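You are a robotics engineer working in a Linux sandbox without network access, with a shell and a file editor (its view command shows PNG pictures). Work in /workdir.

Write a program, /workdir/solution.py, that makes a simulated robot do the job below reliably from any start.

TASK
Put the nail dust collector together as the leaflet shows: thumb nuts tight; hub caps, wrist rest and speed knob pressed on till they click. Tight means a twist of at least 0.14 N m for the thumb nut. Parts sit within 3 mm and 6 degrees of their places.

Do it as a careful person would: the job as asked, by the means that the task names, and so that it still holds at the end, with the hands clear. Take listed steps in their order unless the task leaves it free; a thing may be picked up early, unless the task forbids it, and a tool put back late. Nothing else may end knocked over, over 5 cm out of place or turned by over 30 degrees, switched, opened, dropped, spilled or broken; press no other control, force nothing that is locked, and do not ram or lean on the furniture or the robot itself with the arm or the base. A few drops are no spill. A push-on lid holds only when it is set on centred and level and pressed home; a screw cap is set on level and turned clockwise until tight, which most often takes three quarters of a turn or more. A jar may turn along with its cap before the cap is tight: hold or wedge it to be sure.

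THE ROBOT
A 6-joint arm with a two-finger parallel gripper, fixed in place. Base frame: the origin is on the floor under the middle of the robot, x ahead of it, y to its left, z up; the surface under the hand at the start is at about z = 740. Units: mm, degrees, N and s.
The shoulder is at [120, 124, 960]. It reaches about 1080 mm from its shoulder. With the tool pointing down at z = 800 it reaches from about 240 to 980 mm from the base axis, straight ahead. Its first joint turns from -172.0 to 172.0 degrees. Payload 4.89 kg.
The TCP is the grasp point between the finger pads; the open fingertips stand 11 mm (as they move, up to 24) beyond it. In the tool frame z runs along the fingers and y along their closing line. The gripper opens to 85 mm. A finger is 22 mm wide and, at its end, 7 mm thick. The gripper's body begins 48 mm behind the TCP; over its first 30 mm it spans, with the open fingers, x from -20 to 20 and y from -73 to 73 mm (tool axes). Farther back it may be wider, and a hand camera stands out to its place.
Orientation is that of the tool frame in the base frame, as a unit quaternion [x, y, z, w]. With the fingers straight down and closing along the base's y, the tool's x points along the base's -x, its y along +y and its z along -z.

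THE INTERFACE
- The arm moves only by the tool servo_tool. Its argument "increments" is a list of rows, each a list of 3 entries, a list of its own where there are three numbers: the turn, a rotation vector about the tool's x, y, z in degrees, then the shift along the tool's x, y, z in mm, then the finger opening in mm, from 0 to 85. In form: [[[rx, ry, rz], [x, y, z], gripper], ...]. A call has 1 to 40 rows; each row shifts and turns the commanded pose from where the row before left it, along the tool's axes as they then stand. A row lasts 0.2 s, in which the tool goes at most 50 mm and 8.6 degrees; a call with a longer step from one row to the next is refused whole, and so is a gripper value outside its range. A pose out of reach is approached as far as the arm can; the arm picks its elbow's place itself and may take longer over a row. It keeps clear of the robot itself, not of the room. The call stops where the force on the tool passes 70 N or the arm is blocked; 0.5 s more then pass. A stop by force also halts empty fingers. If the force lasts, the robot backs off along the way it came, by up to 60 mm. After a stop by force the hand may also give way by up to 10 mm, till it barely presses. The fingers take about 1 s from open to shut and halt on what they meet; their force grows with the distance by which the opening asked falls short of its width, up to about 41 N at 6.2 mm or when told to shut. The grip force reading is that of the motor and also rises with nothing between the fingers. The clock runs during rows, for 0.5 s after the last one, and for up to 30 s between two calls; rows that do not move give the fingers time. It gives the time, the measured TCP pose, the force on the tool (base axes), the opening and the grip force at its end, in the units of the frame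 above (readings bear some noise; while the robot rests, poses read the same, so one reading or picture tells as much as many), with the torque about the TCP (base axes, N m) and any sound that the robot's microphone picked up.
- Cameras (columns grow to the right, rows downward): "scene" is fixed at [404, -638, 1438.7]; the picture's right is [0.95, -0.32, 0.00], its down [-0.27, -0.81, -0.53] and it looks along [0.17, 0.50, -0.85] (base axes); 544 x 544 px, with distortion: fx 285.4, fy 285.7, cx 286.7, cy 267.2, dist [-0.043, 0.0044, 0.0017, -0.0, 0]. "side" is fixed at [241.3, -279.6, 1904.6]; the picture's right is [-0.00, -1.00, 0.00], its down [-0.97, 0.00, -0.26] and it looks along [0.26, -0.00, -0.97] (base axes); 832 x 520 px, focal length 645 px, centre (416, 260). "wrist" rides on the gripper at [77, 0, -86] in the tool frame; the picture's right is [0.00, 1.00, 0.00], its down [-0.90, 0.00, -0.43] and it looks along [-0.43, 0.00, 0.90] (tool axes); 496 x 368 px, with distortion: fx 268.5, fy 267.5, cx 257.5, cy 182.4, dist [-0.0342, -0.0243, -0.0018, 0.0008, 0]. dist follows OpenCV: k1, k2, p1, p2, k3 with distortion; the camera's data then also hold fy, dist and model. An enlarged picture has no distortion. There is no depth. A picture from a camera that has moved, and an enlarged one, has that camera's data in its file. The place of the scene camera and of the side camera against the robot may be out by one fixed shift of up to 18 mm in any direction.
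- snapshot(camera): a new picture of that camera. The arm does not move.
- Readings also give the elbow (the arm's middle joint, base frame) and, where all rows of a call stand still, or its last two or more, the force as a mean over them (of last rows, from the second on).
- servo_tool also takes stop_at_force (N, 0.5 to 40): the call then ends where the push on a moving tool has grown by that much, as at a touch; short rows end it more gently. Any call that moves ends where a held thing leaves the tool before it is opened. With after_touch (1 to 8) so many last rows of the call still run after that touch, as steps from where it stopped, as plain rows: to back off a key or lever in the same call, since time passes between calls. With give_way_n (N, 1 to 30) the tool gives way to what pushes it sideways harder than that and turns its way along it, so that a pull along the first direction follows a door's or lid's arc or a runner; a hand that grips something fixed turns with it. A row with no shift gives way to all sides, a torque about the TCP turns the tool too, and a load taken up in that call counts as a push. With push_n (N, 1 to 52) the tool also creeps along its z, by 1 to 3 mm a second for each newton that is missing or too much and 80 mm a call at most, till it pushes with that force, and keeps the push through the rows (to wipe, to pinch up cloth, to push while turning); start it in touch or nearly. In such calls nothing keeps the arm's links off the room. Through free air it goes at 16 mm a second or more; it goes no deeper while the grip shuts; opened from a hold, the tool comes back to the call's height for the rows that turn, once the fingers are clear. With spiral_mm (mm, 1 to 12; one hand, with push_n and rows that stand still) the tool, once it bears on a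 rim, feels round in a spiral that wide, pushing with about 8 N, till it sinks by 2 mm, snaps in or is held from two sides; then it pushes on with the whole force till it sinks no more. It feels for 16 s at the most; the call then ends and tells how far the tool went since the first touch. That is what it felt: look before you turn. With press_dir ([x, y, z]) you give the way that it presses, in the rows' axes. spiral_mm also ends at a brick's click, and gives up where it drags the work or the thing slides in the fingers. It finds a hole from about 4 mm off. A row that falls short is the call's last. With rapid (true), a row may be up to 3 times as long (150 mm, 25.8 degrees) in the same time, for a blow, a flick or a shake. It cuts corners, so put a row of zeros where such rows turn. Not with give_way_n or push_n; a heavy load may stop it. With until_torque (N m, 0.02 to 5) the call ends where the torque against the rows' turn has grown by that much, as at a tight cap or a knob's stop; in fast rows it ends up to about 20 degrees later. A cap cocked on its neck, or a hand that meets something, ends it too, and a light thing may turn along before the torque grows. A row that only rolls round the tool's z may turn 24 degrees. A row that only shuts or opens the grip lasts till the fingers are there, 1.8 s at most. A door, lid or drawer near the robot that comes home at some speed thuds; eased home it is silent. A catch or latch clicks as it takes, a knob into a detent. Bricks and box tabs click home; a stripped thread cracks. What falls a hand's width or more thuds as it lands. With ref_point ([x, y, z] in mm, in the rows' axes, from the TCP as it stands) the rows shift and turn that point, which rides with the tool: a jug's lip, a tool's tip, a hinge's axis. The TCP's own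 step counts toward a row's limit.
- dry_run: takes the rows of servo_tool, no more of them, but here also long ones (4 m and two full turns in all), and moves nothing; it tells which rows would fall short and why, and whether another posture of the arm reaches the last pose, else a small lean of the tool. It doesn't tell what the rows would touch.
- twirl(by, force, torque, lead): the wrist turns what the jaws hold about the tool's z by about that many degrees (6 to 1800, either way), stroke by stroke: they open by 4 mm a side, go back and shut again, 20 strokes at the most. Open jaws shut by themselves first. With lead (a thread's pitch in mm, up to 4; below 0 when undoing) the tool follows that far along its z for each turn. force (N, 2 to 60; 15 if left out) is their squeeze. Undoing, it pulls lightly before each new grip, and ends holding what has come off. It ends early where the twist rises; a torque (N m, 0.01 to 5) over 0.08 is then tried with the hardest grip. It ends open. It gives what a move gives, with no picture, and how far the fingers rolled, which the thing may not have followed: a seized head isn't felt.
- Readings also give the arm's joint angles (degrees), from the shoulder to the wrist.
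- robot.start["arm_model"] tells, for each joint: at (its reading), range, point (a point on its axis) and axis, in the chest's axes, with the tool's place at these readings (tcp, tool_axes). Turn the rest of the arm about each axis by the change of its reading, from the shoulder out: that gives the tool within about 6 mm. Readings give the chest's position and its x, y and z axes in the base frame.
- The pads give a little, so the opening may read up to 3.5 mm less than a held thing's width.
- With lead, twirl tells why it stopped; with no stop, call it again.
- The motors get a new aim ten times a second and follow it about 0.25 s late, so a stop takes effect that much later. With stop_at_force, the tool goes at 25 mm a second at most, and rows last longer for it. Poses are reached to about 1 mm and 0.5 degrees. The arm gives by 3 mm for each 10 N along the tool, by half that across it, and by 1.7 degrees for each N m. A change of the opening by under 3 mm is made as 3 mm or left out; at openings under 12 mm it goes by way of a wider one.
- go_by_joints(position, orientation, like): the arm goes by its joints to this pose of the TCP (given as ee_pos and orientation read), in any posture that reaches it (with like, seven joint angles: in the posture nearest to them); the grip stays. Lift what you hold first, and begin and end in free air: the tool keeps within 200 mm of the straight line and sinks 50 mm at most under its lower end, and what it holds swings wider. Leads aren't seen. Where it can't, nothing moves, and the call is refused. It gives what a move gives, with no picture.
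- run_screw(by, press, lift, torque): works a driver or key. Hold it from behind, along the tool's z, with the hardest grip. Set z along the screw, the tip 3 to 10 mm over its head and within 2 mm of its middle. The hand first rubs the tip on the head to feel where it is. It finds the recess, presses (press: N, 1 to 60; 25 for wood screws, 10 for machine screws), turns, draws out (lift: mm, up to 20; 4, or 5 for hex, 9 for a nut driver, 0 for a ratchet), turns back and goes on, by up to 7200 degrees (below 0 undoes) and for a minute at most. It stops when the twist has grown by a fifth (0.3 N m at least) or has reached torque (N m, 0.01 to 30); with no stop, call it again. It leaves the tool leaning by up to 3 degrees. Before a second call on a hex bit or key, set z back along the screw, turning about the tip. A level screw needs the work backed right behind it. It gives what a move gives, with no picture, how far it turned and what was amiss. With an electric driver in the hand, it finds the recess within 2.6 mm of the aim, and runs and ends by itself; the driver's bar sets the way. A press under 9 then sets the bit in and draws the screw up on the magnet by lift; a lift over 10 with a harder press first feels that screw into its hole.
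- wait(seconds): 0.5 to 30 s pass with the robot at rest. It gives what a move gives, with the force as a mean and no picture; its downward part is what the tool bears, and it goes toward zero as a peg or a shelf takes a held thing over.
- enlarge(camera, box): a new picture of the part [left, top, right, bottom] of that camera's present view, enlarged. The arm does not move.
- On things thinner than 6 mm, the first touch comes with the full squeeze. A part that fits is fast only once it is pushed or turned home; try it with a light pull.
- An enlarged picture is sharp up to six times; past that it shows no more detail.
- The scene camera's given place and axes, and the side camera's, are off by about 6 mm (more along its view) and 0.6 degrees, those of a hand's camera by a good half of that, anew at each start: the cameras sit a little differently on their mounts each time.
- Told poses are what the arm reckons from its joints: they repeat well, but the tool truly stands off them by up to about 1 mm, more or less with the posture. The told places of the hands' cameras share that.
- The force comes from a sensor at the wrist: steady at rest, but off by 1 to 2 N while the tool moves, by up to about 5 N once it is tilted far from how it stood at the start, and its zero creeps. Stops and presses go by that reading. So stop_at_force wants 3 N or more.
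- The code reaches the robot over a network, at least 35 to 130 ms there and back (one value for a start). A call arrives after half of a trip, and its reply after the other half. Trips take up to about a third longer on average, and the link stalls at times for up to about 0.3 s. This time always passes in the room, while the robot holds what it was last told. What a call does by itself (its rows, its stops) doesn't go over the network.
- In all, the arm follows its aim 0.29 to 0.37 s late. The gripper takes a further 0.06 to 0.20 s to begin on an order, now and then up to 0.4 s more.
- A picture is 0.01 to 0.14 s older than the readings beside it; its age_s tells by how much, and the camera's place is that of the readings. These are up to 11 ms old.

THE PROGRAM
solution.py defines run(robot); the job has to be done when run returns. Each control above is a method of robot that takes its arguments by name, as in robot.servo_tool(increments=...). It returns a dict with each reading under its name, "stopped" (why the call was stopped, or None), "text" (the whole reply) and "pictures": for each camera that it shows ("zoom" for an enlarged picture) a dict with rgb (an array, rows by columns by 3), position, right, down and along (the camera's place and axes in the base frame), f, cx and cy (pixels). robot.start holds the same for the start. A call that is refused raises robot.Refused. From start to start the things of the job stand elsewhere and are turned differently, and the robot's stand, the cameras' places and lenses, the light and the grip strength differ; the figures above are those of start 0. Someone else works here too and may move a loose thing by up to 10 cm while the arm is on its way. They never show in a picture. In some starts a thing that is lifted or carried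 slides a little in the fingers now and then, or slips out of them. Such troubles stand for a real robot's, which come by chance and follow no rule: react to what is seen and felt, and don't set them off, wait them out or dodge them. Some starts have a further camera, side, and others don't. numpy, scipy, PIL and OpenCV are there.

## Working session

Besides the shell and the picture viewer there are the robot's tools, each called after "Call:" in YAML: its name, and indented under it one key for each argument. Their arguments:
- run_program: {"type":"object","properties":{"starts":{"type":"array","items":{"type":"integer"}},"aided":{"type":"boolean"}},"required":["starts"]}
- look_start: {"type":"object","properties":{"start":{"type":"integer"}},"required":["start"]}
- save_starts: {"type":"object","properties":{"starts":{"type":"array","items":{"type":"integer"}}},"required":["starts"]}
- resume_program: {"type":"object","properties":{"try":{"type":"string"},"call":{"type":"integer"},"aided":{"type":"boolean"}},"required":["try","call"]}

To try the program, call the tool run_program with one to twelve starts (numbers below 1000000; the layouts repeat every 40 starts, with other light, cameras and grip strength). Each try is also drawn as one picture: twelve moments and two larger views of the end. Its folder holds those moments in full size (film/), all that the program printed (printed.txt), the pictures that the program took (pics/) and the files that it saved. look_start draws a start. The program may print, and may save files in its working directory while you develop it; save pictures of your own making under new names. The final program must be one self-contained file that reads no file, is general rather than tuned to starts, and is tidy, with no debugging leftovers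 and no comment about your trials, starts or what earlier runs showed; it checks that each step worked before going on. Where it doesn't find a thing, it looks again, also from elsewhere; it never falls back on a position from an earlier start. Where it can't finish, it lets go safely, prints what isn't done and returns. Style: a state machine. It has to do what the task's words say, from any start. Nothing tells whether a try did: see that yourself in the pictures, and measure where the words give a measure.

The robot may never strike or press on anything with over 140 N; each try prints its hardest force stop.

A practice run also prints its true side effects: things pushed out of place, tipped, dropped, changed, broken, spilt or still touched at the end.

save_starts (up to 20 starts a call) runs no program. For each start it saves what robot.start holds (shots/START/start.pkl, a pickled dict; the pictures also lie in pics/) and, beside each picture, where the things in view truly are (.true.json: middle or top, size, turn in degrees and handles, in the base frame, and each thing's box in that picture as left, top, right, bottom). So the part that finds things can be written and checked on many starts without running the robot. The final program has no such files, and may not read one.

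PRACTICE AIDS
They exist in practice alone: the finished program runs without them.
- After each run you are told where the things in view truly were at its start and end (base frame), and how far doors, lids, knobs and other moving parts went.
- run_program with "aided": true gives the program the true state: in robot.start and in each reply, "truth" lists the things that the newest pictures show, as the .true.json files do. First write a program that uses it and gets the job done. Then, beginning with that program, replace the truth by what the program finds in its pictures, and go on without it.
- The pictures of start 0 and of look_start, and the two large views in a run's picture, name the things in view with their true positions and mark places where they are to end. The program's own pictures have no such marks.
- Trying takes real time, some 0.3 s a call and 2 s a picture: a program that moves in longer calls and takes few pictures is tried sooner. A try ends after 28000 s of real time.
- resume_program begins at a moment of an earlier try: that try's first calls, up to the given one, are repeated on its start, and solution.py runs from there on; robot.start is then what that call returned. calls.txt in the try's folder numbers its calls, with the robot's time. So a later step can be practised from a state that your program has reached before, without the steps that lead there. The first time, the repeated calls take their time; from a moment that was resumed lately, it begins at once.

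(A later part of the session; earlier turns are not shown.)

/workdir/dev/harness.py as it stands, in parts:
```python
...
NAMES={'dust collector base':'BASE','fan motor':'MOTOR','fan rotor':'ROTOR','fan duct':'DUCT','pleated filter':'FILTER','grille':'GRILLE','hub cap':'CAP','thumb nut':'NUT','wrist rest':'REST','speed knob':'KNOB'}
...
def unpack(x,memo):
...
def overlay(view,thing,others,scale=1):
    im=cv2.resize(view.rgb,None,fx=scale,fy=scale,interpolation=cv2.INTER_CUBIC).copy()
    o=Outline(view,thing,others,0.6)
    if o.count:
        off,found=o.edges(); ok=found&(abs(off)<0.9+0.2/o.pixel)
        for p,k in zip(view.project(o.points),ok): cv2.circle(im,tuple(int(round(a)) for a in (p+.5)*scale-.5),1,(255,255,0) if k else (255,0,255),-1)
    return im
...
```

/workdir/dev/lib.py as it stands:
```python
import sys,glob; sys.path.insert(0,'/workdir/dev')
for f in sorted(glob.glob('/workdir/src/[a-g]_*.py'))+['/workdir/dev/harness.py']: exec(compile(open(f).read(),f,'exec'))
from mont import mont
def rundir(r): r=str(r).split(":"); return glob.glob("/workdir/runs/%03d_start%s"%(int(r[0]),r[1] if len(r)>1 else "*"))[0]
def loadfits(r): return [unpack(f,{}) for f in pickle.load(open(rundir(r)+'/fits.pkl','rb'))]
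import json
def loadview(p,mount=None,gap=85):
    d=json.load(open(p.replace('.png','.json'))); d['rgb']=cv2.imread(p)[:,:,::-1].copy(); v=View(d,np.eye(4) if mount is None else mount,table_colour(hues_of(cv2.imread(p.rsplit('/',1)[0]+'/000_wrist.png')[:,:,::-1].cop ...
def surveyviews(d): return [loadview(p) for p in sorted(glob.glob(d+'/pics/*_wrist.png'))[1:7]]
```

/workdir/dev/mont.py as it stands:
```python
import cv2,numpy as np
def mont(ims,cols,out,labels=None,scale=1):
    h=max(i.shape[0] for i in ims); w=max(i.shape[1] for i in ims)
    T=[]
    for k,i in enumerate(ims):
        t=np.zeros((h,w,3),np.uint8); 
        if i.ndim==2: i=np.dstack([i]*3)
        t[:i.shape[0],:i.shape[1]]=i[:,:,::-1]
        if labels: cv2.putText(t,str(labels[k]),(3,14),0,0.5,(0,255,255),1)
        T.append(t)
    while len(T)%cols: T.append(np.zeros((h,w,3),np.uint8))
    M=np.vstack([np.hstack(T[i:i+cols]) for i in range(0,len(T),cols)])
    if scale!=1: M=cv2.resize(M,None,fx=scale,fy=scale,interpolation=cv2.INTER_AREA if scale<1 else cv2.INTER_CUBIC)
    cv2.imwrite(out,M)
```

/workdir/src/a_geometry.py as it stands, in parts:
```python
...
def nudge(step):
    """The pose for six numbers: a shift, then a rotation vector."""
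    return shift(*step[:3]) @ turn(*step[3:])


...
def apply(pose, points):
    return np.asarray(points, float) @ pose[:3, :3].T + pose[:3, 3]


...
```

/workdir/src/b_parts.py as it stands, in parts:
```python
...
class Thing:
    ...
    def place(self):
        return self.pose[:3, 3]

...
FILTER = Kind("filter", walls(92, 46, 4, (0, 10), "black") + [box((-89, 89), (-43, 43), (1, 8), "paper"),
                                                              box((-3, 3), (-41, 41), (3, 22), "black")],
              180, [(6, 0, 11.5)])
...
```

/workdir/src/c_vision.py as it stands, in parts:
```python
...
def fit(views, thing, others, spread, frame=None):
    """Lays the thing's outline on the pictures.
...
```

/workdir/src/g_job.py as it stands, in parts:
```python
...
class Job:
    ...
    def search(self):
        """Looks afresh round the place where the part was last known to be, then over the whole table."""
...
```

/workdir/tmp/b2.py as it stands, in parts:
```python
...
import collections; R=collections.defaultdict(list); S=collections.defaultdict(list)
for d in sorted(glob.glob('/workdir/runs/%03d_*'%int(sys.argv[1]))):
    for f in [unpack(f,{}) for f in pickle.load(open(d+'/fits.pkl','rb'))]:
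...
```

Call:
run_program:
  starts: [51,54,55,56,57,58]
  aided: true

```text
start 51: the program crashed; ended at 718 s after 363 calls; force stops 0; side effects: none; picture: runs/018_start51/film.png
truly, at the start (base frame, mm): dust collector base middle [614.0, -301.0, 794.0], turned -94.0 degrees; fan motor middle [465.0, -545.0, 766.0], turned -81.0 degrees; fan rotor middle [559.0, -509.0, 749.0], turned -87.0 degrees; fan motor middle [674.0, -474.0, 766.0], turned -162.0 degrees; fan rotor middle [485.0, -704.0, 749.0], turned 28.0 degrees; fan duct middle [733.0, -23.0, 781.0], turned -66.0 degrees; pleated filter middle [581.0, -19.0, 751.0], turned -91.0 degrees; grille middle [820.0, -675.0, 748.0], turned -161.0 degrees; hub cap middle [668.0, -537.0, 746.0], turned 155.0 degrees; hub cap middle [463.0, -606.0, 746.0], turned 16.0 degrees; thumb nut middle [459.0, -192.0, 746.0], turned -40.0 degrees; thumb nut middle [791.0, -358.0, 746.0], turned 23.0 degrees; thumb nut middle [799.0, -429.0, 746.0], turned 121.0 degrees; thumb nut middle [646.0, -590.0, 746.0], turned 74.0 degrees; wrist rest middle [410.0, -35.0, 767.0], turned -77.0 degrees; speed knob middle [389.0, -307.0, 748.0], turned 18.0 degrees
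truly, at the end (base frame, mm): dust collector base middle [614.0, -301.0, 794.0], turned -94.0 degrees; fan motor middle [465.0, -545.0, 766.0], turned -81.0 degrees; fan rotor middle [559.0, -509.0, 749.0], turned -87.0 degrees; fan motor middle [674.0, -474.0, 766.0], turned -162.0 degrees; fan rotor middle [485.0, -704.0, 749.0], turned 28.0 degrees; fan duct middle [641.0, -303.0, 793.0], turned -94.0 degrees; pleated filter middle [641.0, -303.0, 823.0], turned -94.0 degrees; grille middle [640.0, -304.0, 843.0], turned 86.0 degrees; hub cap middle [652.0, -341.0, 844.0], turned 161.0 degrees; hub cap middle [609.0, -391.0, 844.0], turned 30.0 degrees; thumb nut middle [656.0, -405.0, 848.0], turned -147.0 degrees; thumb nut middle [616.0, -192.0, 849.0], turned 13.0 degrees; thumb nut middle [608.0, -466.0, 746.0], turned -25.0 degrees; thumb nut middle [677.0, -233.0, 844.0], turned 102.0 degrees; wrist rest middle [555.0, -272.0, 801.0], turned -94.0 degrees; speed knob middle [547.0, -385.0, 782.0], turned 30.0 degrees
END #363 report left 0 setbacks 1
Traceback (most recent call last):
  File "solution.py", line 1662, in run
    pickle.dump(points,open('points.pkl','wb')); pickle.dump(FITS,open('fits.pkl','wb')); pickle.dump(searches,open('searches.pkl','wb')); pickle.dump(spy.history,open('history.pkl','wb'))
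    ~~~~~~~~~~~^^^^^^^^^^^^^^^^^^^^^^^^^^^^^^^^
_pickle.PicklingError: Can't pickle <class '<run_path>.Seat'>: import of module '<run_path>' failed

start 54: the program crashed; ended at 430 s after 166 calls; force stops 0; side effects: none; picture: runs/018_start54/film.png
truly, at the start (base frame, mm): dust collector base middle [626.0, -367.0, 794.0], turned -96.0 degrees; fan motor middle [478.0, -451.0, 766.0], turned -7.0 degrees; fan rotor middle [456.0, -674.0, 749.0], turned 111.0 degrees; fan motor middle [402.0, -305.0, 766.0], turned 14.0 degrees; fan rotor middle [573.0, -668.0, 749.0], turned -100.0 degrees; fan duct middle [705.0, -87.0, 781.0], turned -85.0 degrees; pleated filter middle [531.0, -97.0, 751.0], turned -88.0 degrees; grille middle [768.0, -746.0, 748.0], turned 168.0 degrees; hub cap middle [570.0, -545.0, 746.0], turned -59.0 degrees; hub cap middle [388.0, -456.0, 746.0], turned 64.0 degrees; thumb nut middle [799.0, -144.0, 746.0], turned 82.0 degrees; thumb nut middle [760.0, -276.0, 746.0], turned 131.0 degrees; thumb nut middle [472.0, -554.0, 746.0], turned -150.0 degrees; thumb nut middle [668.0, -536.0, 746.0], turned 18.0 degrees; wrist rest middle [430.0, -30.0, 767.0], turned 84.0 degrees; speed knob middle [408.0, -393.0, 748.0], turned -78.0 degrees
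truly, at the end (base frame, mm): dust collector base middle [626.0, -367.0, 794.0], turned -96.0 degrees; fan motor middle [478.0, -451.0, 766.0], turned -7.0 degrees; fan rotor middle [456.0, -674.0, 749.0], turned 111.0 degrees; fan motor middle [402.0, -305.0, 766.0], turned 14.0 degrees; fan rotor middle [573.0, -668.0, 749.0], turned -100.0 degrees; fan duct middle [653.0, -370.0, 793.0], turned -96.0 degrees; pleated filter middle [651.0, -367.0, 840.0], turned -93.0 degrees; grille middle [768.0, -746.0, 748.0], turned 168.0 degrees; hub cap middle [570.0, -545.0, 746.0], turned -59.0 degrees; hub cap middle [388.0, -456.0, 746.0], turned 64.0 degrees; thumb nut middle [799.0, -144.0, 746.0], turned 82.0 degrees; thumb nut middle [760.0, -276.0, 746.0], turned 131.0 degrees; thumb nut middle [472.0, -554.0, 746.0], turned -150.0 degrees; thumb nut middle [668.0, -536.0, 746.0], turned 18.0 degrees; wrist rest middle [430.0, -30.0, 767.0], turned 84.0 degrees; speed knob middle [408.0, -393.0, 748.0], turned -78.0 degrees
END #166 recover left 10 setbacks 4
Traceback (most recent call last):
  File "solution.py", line 1662, in run
    pickle.dump(points,open('points.pkl','wb')); pickle.dump(FITS,open('fits.pkl','wb')); pickle.dump(searches,open('searches.pkl','wb')); pickle.dump(spy.history,open('history.pkl','wb'))
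    ~~~~~~~~~~~^^^^^^^^^^^^^^^^^^^^^^^^^^^^^^^^
_pickle.PicklingError: Can't pickle <class '<run_path>.Seat'>: import of module '<run_path>' failed

start 55: the program crashed; ended at 540 s after 289 calls; force stops 0; side effects: dust nut1 is still touched; picture: runs/018_start55/film.png
truly, at the start (base frame, mm): dust collector base middle [670.0, -323.0, 794.0], turned -180.0 degrees; fan motor middle [563.0, -178.0, 766.0], turned -43.0 degrees; fan rotor middle [621.0, -511.0, 749.0], turned -88.0 degrees; fan motor middle [528.0, -460.0, 766.0], turned -27.0 degrees; fan rotor middle [475.0, -621.0, 749.0], turned 94.0 degrees; fan duct middle [718.0, -44.0, 781.0], turned -93.0 degrees; pleated filter middle [602.0, -45.0, 751.0], turned -90.0 degrees; grille middle [749.0, -570.0, 748.0], turned -97.0 degrees; hub cap middle [459.0, -440.0, 746.0], turned 164.0 degrees; hub cap middle [481.0, -305.0, 746.0], turned 28.0 degrees; thumb nut middle [836.0, -73.0, 746.0], turned 0.0 degrees; thumb nut middle [827.0, -365.0, 746.0], turned -171.0 degrees; thumb nut middle [827.0, -123.0, 746.0], turned 151.0 degrees; thumb nut middle [482.0, -251.0, 746.0], turned 82.0 degrees; wrist rest middle [496.0, -22.0, 767.0], turned -102.0 degrees; speed knob middle [471.0, -544.0, 748.0], turned 148.0 degrees
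truly, at the end (base frame, mm): dust collector base middle [670.0, -323.0, 794.0], turned 180.0 degrees; fan motor middle [563.0, -178.0, 766.0], turned -43.0 degrees; fan rotor middle [621.0, -511.0, 749.0], turned -88.0 degrees; fan motor middle [528.0, -460.0, 766.0], turned -27.0 degrees; fan rotor middle [475.0, -621.0, 749.0], turned 94.0 degrees; fan duct middle [670.0, -350.0, 793.0], turned 0.0 degrees; pleated filter middle [670.0, -351.0, 823.0], turned -180.0 degrees; grille middle [669.0, -350.0, 843.0], turned -180.0 degrees; hub cap middle [459.0, -440.0, 746.0], turned 164.0 degrees; hub cap middle [481.0, -305.0, 746.0], turned 28.0 degrees; thumb nut middle [863.0, -296.0, 750.0], turned 23.0 degrees; thumb nut middle [828.0, -365.0, 746.0], turned -171.0 degrees; thumb nut middle [849.0, -137.0, 746.0], turned -20.0 degrees; thumb nut middle [532.0, -331.0, 746.0], turned 66.0 degrees; wrist rest middle [695.0, -262.0, 801.0], turned 180.0 degrees; speed knob middle [582.0, -262.0, 782.0], turned -82.0 degrees
END #289 recover left 3 setbacks 4
Traceback (most recent call last):
  File "solution.py", line 1662, in run
    pickle.dump(points,open('points.pkl','wb')); pickle.dump(FITS,open('fits.pkl','wb')); pickle.dump(searches,open('searches.pkl','wb')); pickle.dump(spy.history,open('history.pkl','wb'))
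    ~~~~~~~~~~~^^^^^^^^^^^^^^^^^^^^^^^^^^^^^^^^
_pickle.PicklingError: Can't pickle <class '<run_path>.Seat'>: import of module '<run_path>' failed

start 56: the program crashed; ended at 716 s after 348 calls; force stops 0; side effects: none; picture: runs/018_start56/film.png
truly, at the start (base frame, mm): dust collector base middle [740.0, -392.0, 794.0], turned -95.0 degrees; fan motor middle [518.0, -364.0, 766.0], turned 147.0 degrees; fan rotor middle [536.0, -611.0, 749.0], turned -85.0 degrees; fan motor middle [576.0, -200.0, 766.0], turned -124.0 degrees; fan rotor middle [582.0, -755.0, 749.0], turned 165.0 degrees; fan duct middle [782.0, -85.0, 781.0], turned -90.0 degrees; pleated filter middle [641.0, -39.0, 751.0], turned 111.0 degrees; grille middle [745.0, -726.0, 748.0], turned 82.0 degrees; hub cap middle [805.0, -214.0, 746.0], turned 69.0 degrees; hub cap middle [570.0, -284.0, 746.0], turned 134.0 degrees; thumb nut middle [870.0, -193.0, 746.0], turned 5.0 degrees; thumb nut middle [867.0, -442.0, 746.0], turned 17.0 degrees; thumb nut middle [604.0, -552.0, 746.0], turned -4.0 degrees; thumb nut middle [599.0, -409.0, 746.0], turned -135.0 degrees; wrist rest middle [500.0, -36.0, 767.0], turned -113.0 degrees; speed knob middle [523.0, -518.0, 748.0], turned 15.0 degrees
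truly, at the end (base frame, mm): dust collector base middle [740.0, -392.0, 794.0], turned -95.0 degrees; fan motor middle [518.0, -364.0, 766.0], turned 147.0 degrees; fan rotor middle [536.0, -611.0, 749.0], turned -85.0 degrees; fan motor middle [576.0, -200.0, 766.0], turned -124.0 degrees; fan rotor middle [582.0, -755.0, 749.0], turned 165.0 degrees; fan duct middle [767.0, -394.0, 793.0], turned -95.0 degrees; pleated filter middle [767.0, -394.0, 823.0], turned 85.0 degrees; grille middle [767.0, -393.0, 843.0], turned 85.0 degrees; hub cap middle [772.0, -344.0, 844.0], turned 71.0 degrees; hub cap middle [731.0, -414.0, 844.0], turned 139.0 degrees; thumb nut middle [801.0, -100.0, 746.0], turned 34.0 degrees; thumb nut middle [789.0, -378.0, 844.0], turned 26.0 degrees; thumb nut middle [733.0, -288.0, 848.0], turned -56.0 degrees; thumb nut middle [630.0, -424.0, 746.0], turned -134.0 degrees; wrist rest middle [682.0, -362.0, 801.0], turned -95.0 degrees; speed knob middle [672.0, -474.0, 782.0], turned 26.0 degrees
END #348 report left 0 setbacks 0
Traceback (most recent call last):
  File "solution.py", line 1662, in run
    pickle.dump(points,open('points.pkl','wb')); pickle.dump(FITS,open('fits.pkl','wb')); pickle.dump(searches,open('searches.pkl','wb')); pickle.dump(spy.history,open('history.pkl','wb'))
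    ~~~~~~~~~~~^^^^^^^^^^^^^^^^^^^^^^^^^^^^^^^^
_pickle.PicklingError: Can't pickle <class '<run_path>.Seat'>: import of module '<run_path>' failed

start 57: the program crashed; ended at 765 s after 389 calls; force stops 0; side effects: dust nut1 on the floor; picture: runs/018_start57/film.png
truly, at the start (base frame, mm): dust collector base middle [599.0, -348.0, 794.0], turned -87.0 degrees; fan motor middle [431.0, -149.0, 766.0], turned 66.0 degrees; fan rotor middle [555.0, -696.0, 749.0], turned 32.0 degrees; fan motor middle [436.0, -81.0, 766.0], turned -158.0 degrees; fan rotor middle [804.0, -575.0, 749.0], turned 172.0 degrees; fan duct middle [776.0, -8.0, 781.0], turned 108.0 degrees; pleated filter middle [610.0, -77.0, 751.0], turned -96.0 degrees; grille middle [810.0, -755.0, 748.0], turned -179.0 degrees; hub cap middle [489.0, -520.0, 746.0], turned 160.0 degrees; hub cap middle [448.0, -468.0, 746.0], turned 115.0 degrees; thumb nut middle [751.0, -149.0, 746.0], turned 42.0 degrees; thumb nut middle [802.0, -245.0, 746.0], turned 15.0 degrees; thumb nut middle [828.0, -406.0, 746.0], turned -111.0 degrees; thumb nut middle [660.0, -552.0, 746.0], turned 2.0 degrees; wrist rest middle [508.0, -118.0, 767.0], turned -88.0 degrees; speed knob middle [491.0, -583.0, 748.0], turned -66.0 degrees
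truly, at the end (base frame, mm): dust collector base middle [599.0, -348.0, 794.0], turned -87.0 degrees; fan motor middle [431.0, -149.0, 766.0], turned 66.0 degrees; fan rotor middle [555.0, -696.0, 749.0], turned 32.0 degrees; fan motor middle [436.0, -81.0, 766.0], turned -158.0 degrees; fan rotor middle [804.0, -575.0, 749.0], turned 172.0 degrees; fan duct middle [626.0, -346.0, 793.0], turned 93.0 degrees; pleated filter middle [626.0, -347.0, 823.0], turned -87.0 degrees; grille middle [625.0, -347.0, 843.0], turned -87.0 degrees; hub cap middle [525.0, -461.0, 780.0], turned 171.0 degrees; hub cap middle [629.0, -391.0, 844.0], turned 136.0 degrees; thumb nut middle [721.0, -265.0, 746.0], turned 51.0 degrees; thumb nut middle [967.0, 330.0, 6.0], turned -101.0 degrees; thumb nut middle [669.0, -441.0, 844.0], turned -126.0 degrees; thumb nut middle [649.0, -466.0, 758.0], turned -31.0 degrees; wrist rest middle [536.0, -326.0, 801.0], turned -87.0 degrees; speed knob middle [543.0, -439.0, 782.0], turned -138.0 degrees
END #389 report left 0 setbacks 1
Traceback (most recent call last):
  File "solution.py", line 1662, in run
    pickle.dump(points,open('points.pkl','wb')); pickle.dump(FITS,open('fits.pkl','wb')); pickle.dump(searches,open('searches.pkl','wb')); pickle.dump(spy.history,open('history.pkl','wb'))
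    ~~~~~~~~~~~^^^^^^^^^^^^^^^^^^^^^^^^^^^^^^^^
_pickle.PicklingError: Can't pickle <class '<run_path>.Seat'>: import of module '<run_path>' failed

start 58: the program crashed; ended at 779 s after 377 calls; force stops 0; side effects: none; picture: runs/018_start58/film.png
truly, at the start (base frame, mm): dust collector base middle [668.0, -363.0, 794.0], turned -89.0 degrees; fan motor middle [759.0, -132.0, 766.0], turned 109.0 degrees; fan rotor middle [821.0, -502.0, 749.0], turned 99.0 degrees; fan motor middle [494.0, -310.0, 766.0], turned -119.0 degrees; fan rotor middle [548.0, -645.0, 749.0], turned 40.0 degrees; fan duct middle [784.0, 12.0, 781.0], turned 13.0 degrees; pleated filter middle [602.0, -66.0, 751.0], turned -91.0 degrees; grille middle [813.0, -678.0, 748.0], turned -21.0 degrees; hub cap middle [468.0, -440.0, 746.0], turned -110.0 degrees; hub cap middle [523.0, -238.0, 746.0], turned 30.0 degrees; thumb nut middle [850.0, -244.0, 746.0], turned 149.0 degrees; thumb nut middle [804.0, -340.0, 746.0], turned 52.0 degrees; thumb nut middle [840.0, -148.0, 746.0], turned -57.0 degrees; thumb nut middle [790.0, -289.0, 746.0], turned 122.0 degrees; wrist rest middle [476.0, -75.0, 767.0], turned -60.0 degrees; speed knob middle [512.0, -419.0, 748.0], turned 20.0 degrees
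truly, at the end (base frame, mm): dust collector base middle [667.0, -363.0, 794.0], turned -87.0 degrees; fan motor middle [759.0, -132.0, 766.0], turned 109.0 degrees; fan rotor middle [821.0, -502.0, 749.0], turned 99.0 degrees; fan motor middle [494.0, -310.0, 766.0], turned -119.0 degrees; fan rotor middle [548.0, -645.0, 749.0], turned 40.0 degrees; fan duct middle [694.0, -362.0, 793.0], turned -87.0 degrees; pleated filter middle [694.0, -362.0, 823.0], turned -88.0 degrees; grille middle [693.0, -361.0, 843.0], turned 93.0 degrees; hub cap middle [691.0, -316.0, 844.0], turned -88.0 degrees; hub cap middle [585.0, -298.0, 835.0], turned 30.0 degrees; thumb nut middle [678.0, -462.0, 844.0], turned 123.0 degrees; thumb nut middle [776.0, -288.0, 746.0], turned 69.0 degrees; thumb nut middle [645.0, -103.0, 746.0], turned 153.0 degrees; thumb nut middle [744.0, -429.0, 844.0], turned 105.0 degrees; wrist rest middle [605.0, -341.0, 801.0], turned -87.0 degrees; speed knob middle [610.0, -453.0, 782.0], turned -46.0 degrees
END #377 report left 0 setbacks 1
Traceback (most recent call last):
  File "solution.py", line 1662, in run
    pickle.dump(points,open('points.pkl','wb')); pickle.dump(FITS,open('fits.pkl','wb')); pickle.dump(searches,open('searches.pkl','wb')); pickle.dump(spy.history,open('history.pkl','wb'))
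    ~~~~~~~~~~~^^^^^^^^^^^^^^^^^^^^^^^^^^^^^^^^
_pickle.PicklingError: Can't pickle <class '<run_path>.Seat'>: import of module '<run_path>' failed
```

```bash
cd /workdir; grep -h DROP runs/018_*/log.txt | cut -c6-150; grep -E '^[a-z_]+: ' runs/018_*/log.txt | cut -c10-120; for s in 51 55 56 57 58; do echo == $s; awk '/insert wrist rest/{p=1} /check wrist/{p=0} p' runs/018_start$s/log.txt | grep '   #' | tail -n +2 | cut -c20-170; done; python dev/short.py 18:54 | cut -c1-700
```

```text
thumb nut from [ 665. -417.  139.] on base [110.  59. 138.] -> [ 99.  49. 108.] tilt 90 foot [837.0, 858.0] went 15
thumb nut from [ 616. -195.  139.] on base [-108.   -5.  138.] -> [-111.   -5.  109.] tilt 0 foot [843.0, 856.0] went 3
thumb nut from [ 680. -198.  139.] on base [-109.   59.  138.] -> [-74.  58. 104.] tilt 0 foot [838.0, 851.0] went 35
thumb nut from [ 600. -413.  138.] on base [111.  -6. 137.] -> [163.   6.   6.] tilt 180 foot [740.0, 753.0] went 54
hub cap from [ 637. -350.  131.] on base [ 45.  26. 131.] -> [ 88.   1. 104.] tilt 0 foot [838.0, 851.0] went 50
hub cap from [ 644. -259.  131.] on base [-46.  28. 131.] -> [ 35.  41. 104.] tilt 0 foot [838.0, 851.0] went 83
thumb nut from [ 560. -382.  138.] on base [110.  60. 138.] -> [138.   8.   6.] tilt 0 foot [740.0, 753.0] went 59
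thumb nut from [ 779. -318.  139.] on base [-109.   -4.  139.] -> [-179. -185.    6.] tilt 180 foot [740.0, 753.0] went 194
thumb nut from [ 782. -362.  138.] on base [-113.   39.  137.] -> [-193.  -26.   10.] tilt 90 foot [736.0, 764.0] went 104
thumb nut from [ 694. -456.  137.] on base [ 68. -41. 137.] -> [  42. -107.    6.] tilt 0 foot [740.0, 753.0] went 72
thumb nut from [ 743. -282.  138.] on base [-109.   -6.  138.] -> [-102.  -16.  108.] tilt 90 foot [836.0, 859.0] went 12
thumb nut from [ 839. -240.  136.] on base [-159.   86.  137.] -> [-295.   37.    6.] tilt 0 foot [740.0, 753.0] went 145
thumb nut from [ 755. -443.  137.] on base [ 50.  19. 137.] -> [-17.  47. 104.] tilt 0 foot [838.0, 851.0] went 73
hub cap from [ 763. -440.  113.] on base [ 47.  26. 113.] -> [ 23.  -7. 104.] tilt 0 foot [838.0, 851.0] went 41
hub cap from [ 770. -348.   96.] on base [-45.  26.  96.] -> [-50.  28. 104.] tilt 0 foot [838.0, 851.0] went 5
thumb nut from [ 699. -332.  138.] on base [-10. 101. 138.] -> [-75. 127.   6.] tilt 0 foot [740.0, 753.0] went 70
thumb nut from [ 587. -239.  138.] on base [-109.   -6.  138.] -> [-654.  408. -734.] tilt 180 foot [0.0, 13.0] went 684
thumb nut from [ 655. -404.  139.] on base [ 60.  53. 139.] -> [121.  43.  18.] tilt 0 foot [752.0, 765.0] went 62
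thumb nut from [ 600. -456.  138.] on base [109.  -5. 138.] -> [ 98.  64. 104.] tilt 0 foot [838.0, 851.0] went 70
hub cap from [ 628. -391.   95.] on base [45. 26. 95.] -> [ 45.  27. 104.] tilt 0 foot [838.0, 851.0] went 1
hub cap from [ 567. -390.  131.] on base [ 41. -35. 131.] -> [109. -81.  40.] tilt 0 foot [774.0, 787.0] went 82
thumb nut from [ 729. -469.  138.] on base [109.  58. 139.] -> [ 70.  75. 104.] tilt 0 foot [838.0, 851.0] went 43
thumb nut from [ 656. -255.  137.] on base [-108.   -5.  138.] -> [-261.   -9.    6.] tilt 180 foot [740.0, 753.0] went 152
thumb nut from [ 718. -251.  138.] on base [-110.   57.  139.] -> [-70. 113.   6.] tilt 0 foot [740.0, 753.0] went 69
thumb nut from [ 667. -473.  137.] on base [110.  -4. 138.] -> [100.   7. 104.] tilt 0 foot [838.0, 851.0] went 16
hub cap from [ 647. -361.  131.] on base [ -3. -19. 131.] -> [-69. -78.  95.] tilt 0 foot [828.0, 841.0] went 88
hub cap from [ 690. -315.   96.] on base [-46.  26.  96.] -> [-46.  27. 104.] tilt 0 foot [838.0, 851.0] went 1
start51/log.txt:pick: the fingers didn't close on the filter
start54/log.txt:carry: the filter slipped out of the fingers
start54/log.txt:search: the filter isn't to be seen
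start54/log.txt:search: the filter isn't to be seen
start54/log.txt:search: the filter isn't to be seen
start55/log.txt:align: the fan duct has moved in the fingers
start55/log.txt:pick: the thumb nut doesn't sit well in the fingers
start55/log.txt:pick: the thumb nut doesn't sit well in the fingers
start55/log.txt:pick: the thumb nut doesn't sit well in the fingers
start57/log.txt:find_base: the base isn't to be seen
start58/log.txt:insert: the grille doesn't go in
== 51
{'stop_at_force': 5} z=837.5 F=[0.1, -0.4, 0.8] T=[0.13, -0.06, -0.01] gap=44.9 stop=row 15: TOUCH {'h': 1.2}
{'push_n': 30} z=835.9 F=[-5.8, 4.9, 29.5] T=[0.23, 0.09, -0.01] gap=44.9 stop= {'heard': 'snap', 'h': -0.4}
{'push_n': 4} z=835.9 F=[-0.9, 0.3, 3.0] T=[0.05, -0.1, -0.01] gap=44.9 stop= {'h': -0.4}
{} z=833.8 F=[-6.9, 1.4, -1.1] T=[0.05, -0.05, 0.02] gap=52.0 stop= {}
{} z=899.9 F=[0.0, -1.1, -0.2] T=[0.15, 0.02, -0.02] gap=53.2 stop= {}
== 55
{'stop_at_force': 5} z=836.9 F=[0.0, -0.7, 0.9] T=[0.07, -0.03, 0.01] gap=44.8 stop=row 14: TOUCH {'h': 2.2}
{'push_n': 30} z=835.1 F=[-7.0, 3.3, 29.9] T=[0.26, 0.11, -0.02] gap=44.8 stop= {'heard': 'snap', 'h': 0.4}
{'push_n': 4} z=835.1 F=[-0.6, -0.6, 3.3] T=[0.09, -0.12, -0.01] gap=44.8 stop= {'h': 0.4}
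{} z=832.9 F=[-1.1, 6.7, 1.8] T=[-0.01, -0.08, -0.02] gap=52.0 stop= {}
{} z=898.3 F=[0.3, 0.0, 0.2] T=[0.0, 0.04, -0.02] gap=53.2 stop= {}
== 56
{'stop_at_force': 5} z=837.0 F=[-0.4, 0.2, 0.7] T=[-0.02, -0.09, 0.01] gap=44.8 stop=row 15: TOUCH {'h': 0.7}
{'push_n': 30} z=835.5 F=[-5.6, 5.4, 28.2] T=[0.02, 0.18, -0.03] gap=44.8 stop= {'heard': 'snap', 'h': -0.8}
{'push_n': 4} z=835.5 F=[-0.5, 0.5, 2.6] T=[-0.14, -0.09, -0.02] gap=44.8 stop= {'h': -0.8}
{} z=833.2 F=[-6.6, 1.2, 1.3] T=[-0.04, -0.03, 0.0] gap=52.0 stop= {}
{} z=897.6 F=[0.2, 0.2, -0.4] T=[-0.02, 0.04, 0.01] gap=53.2 stop= {}
== 57
{'stop_at_force': 5} z=850.3 F=[0.3, -0.6, 0.3] T=[0.16, 0.14, 0.03] gap=44.9 stop=row 7: TOUCH {'h': 10.0}
{'push_n': 10} z=840.5 F=[-0.8, 1.5, 11.0] T=[0.2, 0.22, 0.0] gap=44.9 stop= {'h': 0.2}
{'push_n': 4} z=840.6 F=[0.0, -0.1, 2.9] T=[0.14, 0.14, 0.01] gap=44.9 stop= {'h': 0.3}
{'push_n': 30} z=839.2 F=[-5.9, 6.8, 29.1] T=[0.3, 0.22, 0.01] gap=44.9 stop= {'heard': 'snap', 'h': -1.1}
{'push_n': 4} z=839.2 F=[-1.5, 1.9, 3.5] T=[0.11, 0.06, 0.03] gap=44.9 stop= {'h': -1.1}
{} z=838.8 F=[-4.0, -0.3, -0.3] T=[0.0, 0.1, -0.01] gap=52.8 stop= {}
{} z=903.4 F=[-0.1, -0.6, 0.2] T=[0.11, -0.02, -0.01] gap=53.2 stop= {}
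== 58
{'stop_at_force': 5} z=845.8 F=[-0.1, -0.2, -0.7] T=[0.02, -0.02, -0.01] gap=45.2 stop=row 7: TOUCH {'h': 10.5}
{'push_n': 10} z=836.5 F=[-1.7, 2.4, 9.4] T=[-0.09, 0.07, 0.01] gap=45.2 stop= {'h': 1.2}
{'push_n': 4} z=836.6 F=[-0.7, 0.7, 3.3] T=[-0.11, -0.03, 0.01] gap=45.2 stop= {'h': 1.3}
{'push_n': 30} z=835.4 F=[-4.9, 5.9, 29.1] T=[0.02, 0.29, -0.01] gap=45.2 stop= {'heard': 'snap', 'h': 0.1}
{'push_n': 4} z=835.4 F=[-0.3, 1.2, 2.5] T=[-0.16, 0.06, 0.0] gap=45.2 stop= {'h': 0.1}
{} z=834.0 F=[-6.6, 1.9, 1.4] T=[-0.03, -0.04, 0.06] gap=52.5 stop= {}
{} z=898.6 F=[-0.8, 0.3, -0.1] T=[-0.06, -0.13, 0.0] gap=53.3 stop= {}
 |survey |calibrate f0B q.35 f1 q.78 mv[-1.8 -6 0 -0 -0 0.8] |inventory
  !! stock True 15 of 15
#26 fan duct t=47 |locate f2 q.88 |pick f3 q.86 |carry |align f4 q.37 ERR[0.1 -1.1 6.9 y0.5 t0] f5 q.52 mv[0.4 -0.4 -6.6 -0.2 -0.1 0.1] f6 q.67 mv[0.2 -0.5 -8.1 -0.5 0.2 0.1] f7B q.92 |insert <TOUCH h2.0> <push10 spiral it sank and bears again, or is held from two sides h-0.9> <push4  h-1.0> |release height -1.0 |check f8B q.90 f9 q.99
#46 filter t=105 |locate f10 q.76 mv[0.6 -3.5 -0 0 0 0.2] ERR[3.6 -1 -0 y-0.3 t0] |pick f11 q.74 ERR[3.7 -0.7 0 y-0.2 t0] |carry <the held thing left the tool h69.2>
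  !! carry: the filter slipped out of the fingers |recover |search
  !! stock False 13 of 10
  !! stock False 9 of 10
  !! stock False 9 of 10
  !! search: the filter isn't to be seen |recover |search
  !! stock False 9 of 10
  !! stock False 9 of 10
  !! stock False 9 of 10
  !! search: the filter isn't to be seen |recover |search
  !! stock False 9 of 10
  !! stock False 9 of 10
  !! stock False 9 of 10
  !! search: the filter isn't to be seen |recover
  !! DEV ABORT
```

```bash
cd /workdir; python dev/short.py 18:55 26 80 | cut -c1-500; python dev/short.py 18:57 | grep -B1 -A2 'find_base' | cut -c1-600; python dev/short.py 18:58 60 130| cut -c1-900; grep -h "filter (" runs/017_*/log.txt | grep -E "err" | awk '{print $0}' | python -c "
import sys,re
for l in sys.stdin:
    m=re.search(r'q=(\S+).*err \[(.*?)\]',l); e=[float(x) for x in m.group(2).split()]
    print('%s:%.1f'%(m.group(1),(e[0]**2+e[1]**2)**.5),end=' ')"
```

```text
 |inventory
  !! stock True 15 of 15
#26 fan duct t=46 |locate f2 q.98 |pick f3 q.82 |carry |align f4 q.39 f5 q.41 f6 q.43
  !! align: the fan duct has moved in the fingers |recover |set_down lean 0 <TOUCH h-12.0>
#41 fan duct t=98 |locate f7 q.88 |pick f8 q.98 |carry |align f9 q.43 f10 q.44 f11 q.43 f12B q.95 |insert <TOUCH h0.3> |release height 0.3 |check f13B q.82 f14 q.95
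#59 filter t=133 |locate f15 q.91 |pick f16 q.95 |carry |align f17 q.74 f18 q.73 f19 q.74 f20B q.80 |insert <TOUCH h-0.1> |release height -0.1 |check f21B q.79 f22 q.80
#77 grille t=166 |locate f23 q.96
#82 grille t=166 |locate f19 q.93 |pick f20 q.99 |set_down lean 35 <TOUCH h-95.1>
#95 grille t=196 |locate f21 q.63 |pick f22 q.88 |carry |align f23 q.90 f24B q.00 f25B q.00 |find_base f26B q.02 mv[-2.4 21.6 0 -0 -0 -0.8] f27B q.04 mv[12 -18.8 -0 -0 -0 -0.7] f28B q.02 mv[-5.1 6.9 -0 0 0 -2.7] f29B q.01 mv[10 -8.2 0 -0 0 1.2] f30B q.02 mv[-14.4 4.8 0 -0 0 1.4] f31B q.02 mv[-2.5 -13.9 -0 0 -0 3.7] f32B q.03 mv[13.8 -4.1 0 0 0 -1.5] f33B q.04 mv[-10.9 12.4 0 -0 0 0.4] f34B q.04 mv[-5.6 4.2 0 -0 0 -1.9] f35B q.03 mv[10.7 -20.5 0 -0 -0 4.3]
  !! find_base: the base isn't to be seen |recover |set_down lean 0 <TOUCH h-94.6>
#124 grille t=256 |locate f36 q.75 mv[2.9 0.2 -0 -0 0 0.3] |pick f37 q.61 |carry |align f38 q.84 f39 q.84 f40 q.85 f41B q.97 |insert <TOUCH h12.8> <push10 spiral it sank and bears again, or is held from two sides h-0.2> <push4  h-0.2> |release height -0.2 |check f42B q.85 f43 q.67
#144 speed knob t=288 |locate f44 q.89 |pick f45 q.82 |carry |align f46 q.98 f47B q.83 |insert <TOUCH h1.3> |press height 1.3 <push30  h-3.0> <push4  h-2.0> |release height -2.0 |check f48B q.87 f49 q.94
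 |check f16B q.85 f17 q.70
#62 grille t=133 |locate f18 q.87 ERR[-2.5 0.2 -0 y0.0 t0] |pick f19 q.98 ERR[-2.5 -0.1 -0 y-0.0 t0] |set_down lean 30 <TOUCH h-95.0>
#75 grille t=164 |locate f20 q.58 mv[-8.2 0.4 -0 0 -0 0.5] ERR[4.7 3.6 -0 y0.5 t0] |pick f21 q.78 ERR[4.5 3.9 -0 y0.1 t0] |carry |align f22 q.95 ERR[-1.5 6.4 -0.8 y-0.2 t0] f23B q1 |insert <TOUCH h12.8> <push10 spiral it sank and bears again, or is held from two sides h5.6> <push4  h5.6> f24 q.47 ERR[-1.4 6.5 -2.4 y-1.1 t4] f25 q.50 ERR[-0.8 6.5 -3.1 y-0.1 t4] f26 q.74 mv[0.7 -0.2 0.9 -0.1 -3.9 0.5] ERR[-1.4 6.4 -0.5 y-0.2 t4] |align f27 q.93 ERR[-1.8 5.7 -0 y-0.2 t4] f28B q1 |insert <TOUCH h13.0> <push10 spiral it sank and bears again, or is held from two sides h6.5> <push4  h6.5> f29 q.36 ERR[-1.6 6 -1.1 y0.4 t4] f30 q.54 mv[-0.2 0.8 -3.5 0.1 -0.4 0.2] ERR[-0.8 6.2 -4 y-0.3 t4] f31 q.84 mv[0.7 -0 0 -0 -4.6 0] ERR[-1.7 5.9 -0.4 y-0.4 t4]
  !! insert: the grille doesn't go in |recover |set_down lean 0 <TOUCH h-94.9>
#107 grille t=238 |locate f32 q.81 mv[5.9 1.1 -0 0 0 0.4] |pick f33 q.50 |carry |align f34 q.99 f35B q1 |insert <TOUCH h12.2> <push10 spiral  h-2.5> <push4  h-2.5> f36 q.34 ERR[-0.7 -1.1 -2.1 y-1.5 t0] f37 q.69 mv[0.1 -0.3 2.7 -0 -0.3 1.9] f38 q.76 mv[0.2 -0.1 2.7 -0.1 -0.7 2.2] |release height 0.2 |check f39B q.89 f40 q.74
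#128 speed knob t=286 |locate f41 q.93
0.93:0.8 0.85:0.5 0.73:0.6 0.73:0.6 0.73:0.6 0.92:0.3 0.71:2.8 0.69:2.8 0.47:3.2 0.46:3.2 0.66:0.5 0.63:1.0 0.72:3.1 0.73:3.1 0.61:2.5 0.62:2.5 0.72:0.9 0.79:0.8 0.80:4.0 0.90:0.6 0.76:0.4 0.77:0.4 0.77:0.4 0.75:0.2 0.77:2.9 0.67:2.8 0.55:2.4 0.54:2.3 0.78:0.9 0.64:0.8 0.95:1.3 0.94:0.7 0.60:1.4 0.75:1.2 0.74:1.2 0.87:0.9 0.91:0.8 0.79:1.3 0.71:1.4 0.71:1.4 0.71:1.4 0.80:1.2 0.72:2.2 0.66:2.1 0.55:2.5 0.55:2.4 0.74:0.8 0.68:0.9 0.82:3.6 0.72:3.4 0.56:3.7 0.56:3.7 0.71:0.6 0.68:1.1 0.82:4.7 0.69:4.8 0.54:3.4 0.54:3.4 0.71:0.3 0.72:1.5 0.72:3.5 0.64:3.6 0.49:3.4 0.49:3.4 0.75:1.1 0.64:1.8 0.96:0.7 0.89:0.5 0.75:1.2 0.75:1.3 0.75:1.3 0.71:1.0 
```

```bash
cd /workdir; ls runs/018_start54/; python - <<'E'
exec(open('/workdir/dev/lib.py').read())
ims=[];L=[]
for d in sorted(glob.glob('/workdir/runs/017_*')):
    F=loadfits('17:'+d[-2:])
    for i,f in enumerate(F):
        if f['thing'].kind is FILTER and f['state'] in('locate','pick'):
            t=[x for x in f['truth'] if x['name']=='pleated filter'][0]; e=norm(f['result'].place[:2]-t['centre'][:2])
            if e>2.7 and len(ims)<6: ims.append(overlay(f['views'][0],f['result'],f['others'],1)); L.append('%s %d %s q=%.2f e=%.1f'%(d[-2:],i,f['state'],f['q'],e))
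mont(ims,3,'/workdir/tmp/a.png',labels=L,scale=1.3)
E
```

```text
calls.txt
film
film.png
log.txt
pics
points.pkl
printed.txt
solution.py
```

View /workdir/tmp/a.png

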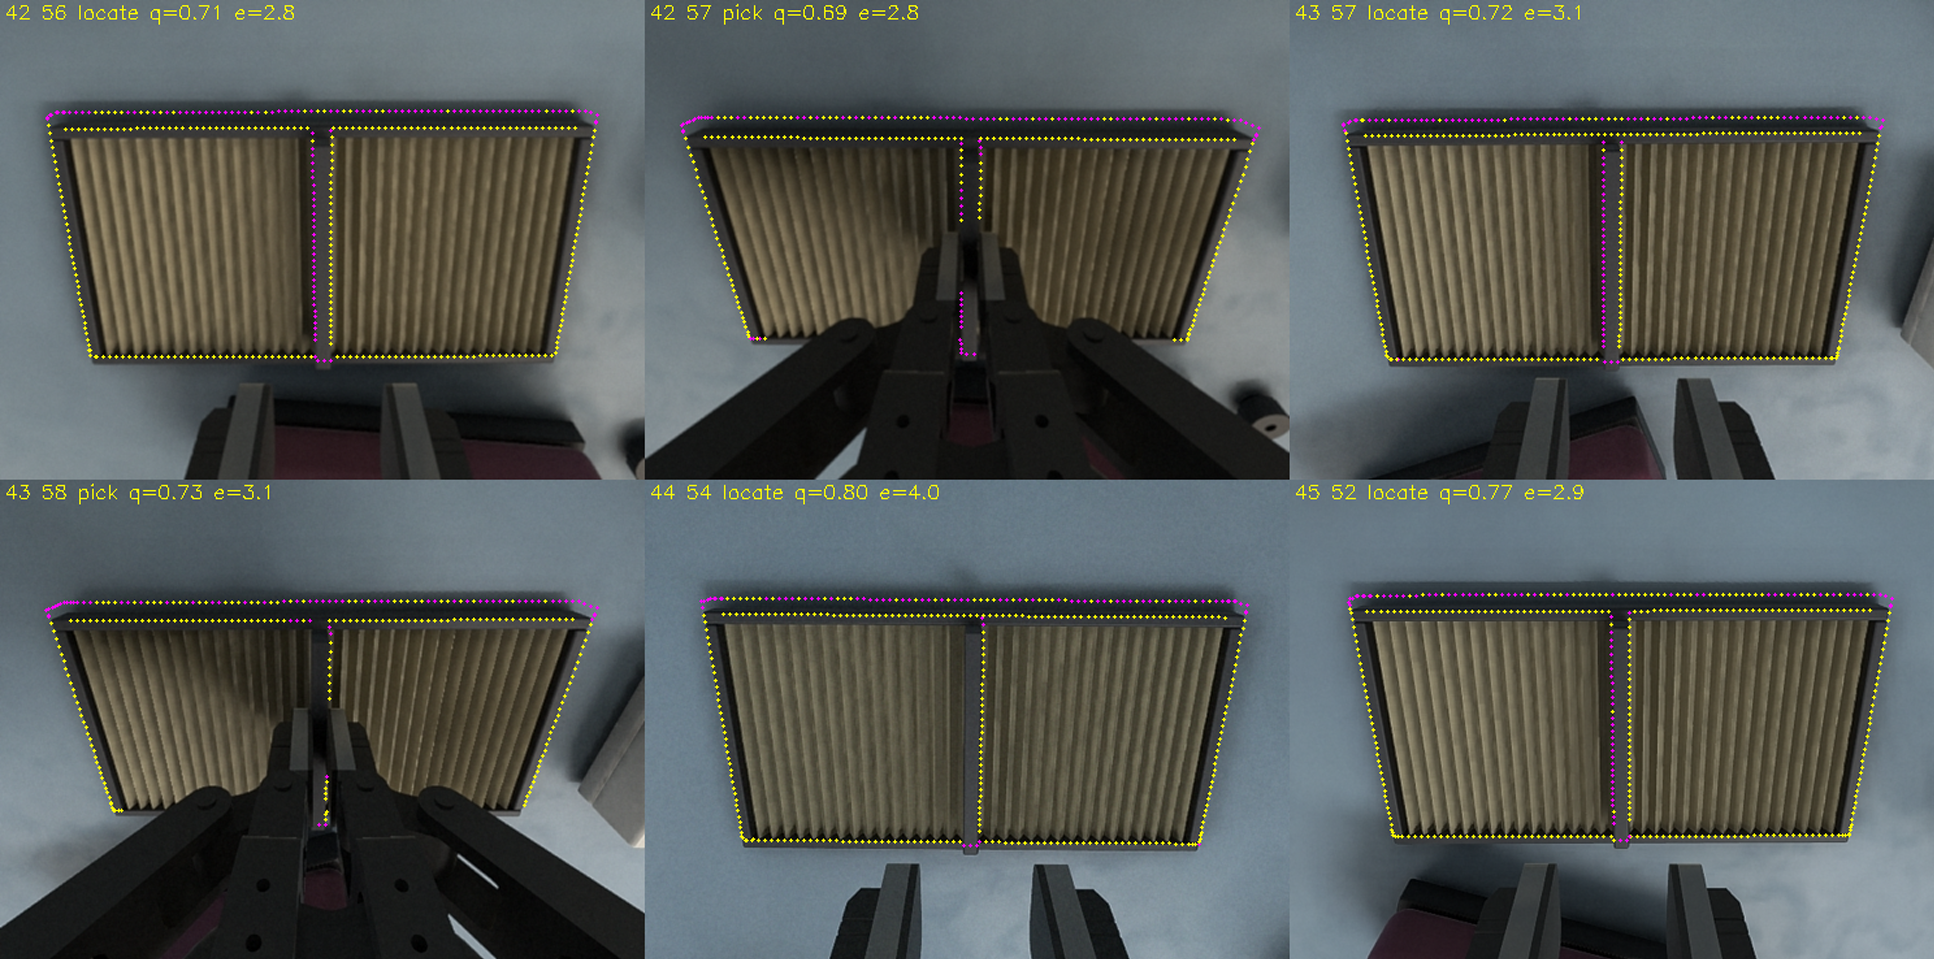

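```bash
cd /workdir; cat > dev/evalfit.py <<'E'
"""evalfit.py STATE[,STATE] KIND[,KIND]|all RUNS : refits logged fits from perturbed starts"""
exec(open('/workdir/dev/lib.py').read())
import collections,multiprocessing
if len(sys.argv)>4: exec(open(sys.argv[4]).read())
states=sys.argv[1].split(','); kinds=sys.argv[2].split(',')
def work(d):
    out=[]; rng=np.random.default_rng(1); seen=set()
    for i,f in enumerate(pickle.load(open(d+'/fits.pkl','rb'))):
        name=f['thing'][3]['kind'][1]
        if f['state'] not in states or not(kinds==['all'] or name.split()[-1] in kinds) or (f['call'],name) in seen: continue
        seen.add((f['call'],name)); f=unpack(f,{}); k=f['thing'].kind
        c=[x for x in f['truth'] if NAMES.get(x['name']) and globals()[NAMES[x['name']]] is k]
        if not c: continue
        x=min(c,key=lambda x:norm(f['thing'].place[:2]-x['centre'][:2]))
        if norm(f['thing'].place[:2]-x['centre'][:2])>9 or x['tilt']>1: continue
        sp=np.array(f['spread'],float)
        for rep in range(2):
            fr=f['frame'] if f['frame'] is not None else f['thing'].pose
            dp=fr@nudge(rng.uniform(-.5,.5,6)*sp*[1,1,0,0,0,.5]*rep)@inv(fr)
            t,q=fit(f['views'],Thing(k,dp@f['thing'].pose),f['others'],sp,dp@fr)
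            out.append((f['state'],name,norm(apply(t.pose,(0,0,k.height/2))[:2]-x['centre'][:2]),q,d[-11:].replace('_start',':'),i))
    return out
ds=[d for r in sys.argv[3].split(',') for d in sorted(glob.glob('/workdir/runs/%03d_*'%int(r))) if glob.glob(d+'/fits.pkl')]
R=collections.defaultdict(list)
for o in multiprocessing.Pool(2).map(work,ds,1):
    for r in o: R[r[:2]].append(r[2:])
for k in sorted(R):
    e=np.array([r[0] for r in R[k]]); q=np.array([r[1] for r in R[k]])
    print(k,len(e),'med %.2f'%np.median(e),'bad',(e>2.7).sum(),'q med %.2f min %.2f'%(np.median(q),q.min()),sorted({'%s/%d:%.0f'%(r[2][1:].lstrip('0'),r[3],r[0]) for r in R[k] if r[0]>2.7})[:6])
E
time python dev/evalfit.py locate,pick all 16,17
```

```text
('locate', 'fan duct') 32 med 0.78 bad 0 q med 0.94 min 0.79 []
('locate', 'fan motor') 74 med 1.08 bad 0 q med 0.85 min 0.57 []
('locate', 'fan rotor') 82 med 0.99 bad 0 q med 0.69 min 0.57 []
('locate', 'filter') 32 med 2.88 bad 18 q med 0.81 min 0.71 ['16:12/47:4', '16:29/53:4', '17:42/56:3', '17:43/57:3', '17:44/54:4', '17:45/52:3']
('locate', 'grille') 58 med 1.06 bad 2 q med 0.90 min 0.56 ['17:51/62:3']
('locate', 'hub cap') 80 med 1.02 bad 0 q med 0.98 min 0.94 []
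('locate', 'speed knob') 38 med 0.82 bad 2 q med 0.90 min 0.24 ['17:48/4:3']
('locate', 'thumb nut') 144 med 0.80 bad 1 q med 0.92 min 0.16 ['17:41/84:3']
('locate', 'wrist rest') 36 med 0.95 bad 2 q med 0.99 min 0.91 ['17:51/108:3']
('pick', 'fan duct') 32 med 0.67 bad 0 q med 0.91 min 0.82 []
('pick', 'fan motor') 74 med 1.12 bad 2 q med 0.83 min 0.66 ['17:51/11:3']
('pick', 'fan rotor') 76 med 0.93 bad 0 q med 0.67 min 0.54 []
('pick', 'filter') 32 med 2.45 bad 16 q med 0.78 min 0.64 ['16:12/48:4', '16:29/54:4', '17:42/57:3', '17:43/58:3', '17:45/53:3', '17:49/55:3']
('pick', 'grille') 56 med 1.07 bad 2 q med 0.82 min 0.56 ['17:51/63:4']
('pick', 'hub cap') 80 med 0.99 bad 0 q med 0.90 min 0.72 []
('pick', 'speed knob') 38 med 1.03 bad 2 q med 0.88 min 0.57 ['17:48/5:5']
('pick', 'thumb nut') 142 med 0.99 bad 0 q med 0.81 min 0.57 []
('pick', 'wrist rest') 34 med 0.94 bad 0 q med 0.98 min 0.96 []
real	1m9.424s
user	2m14.946s
sys	0m2.296s
```

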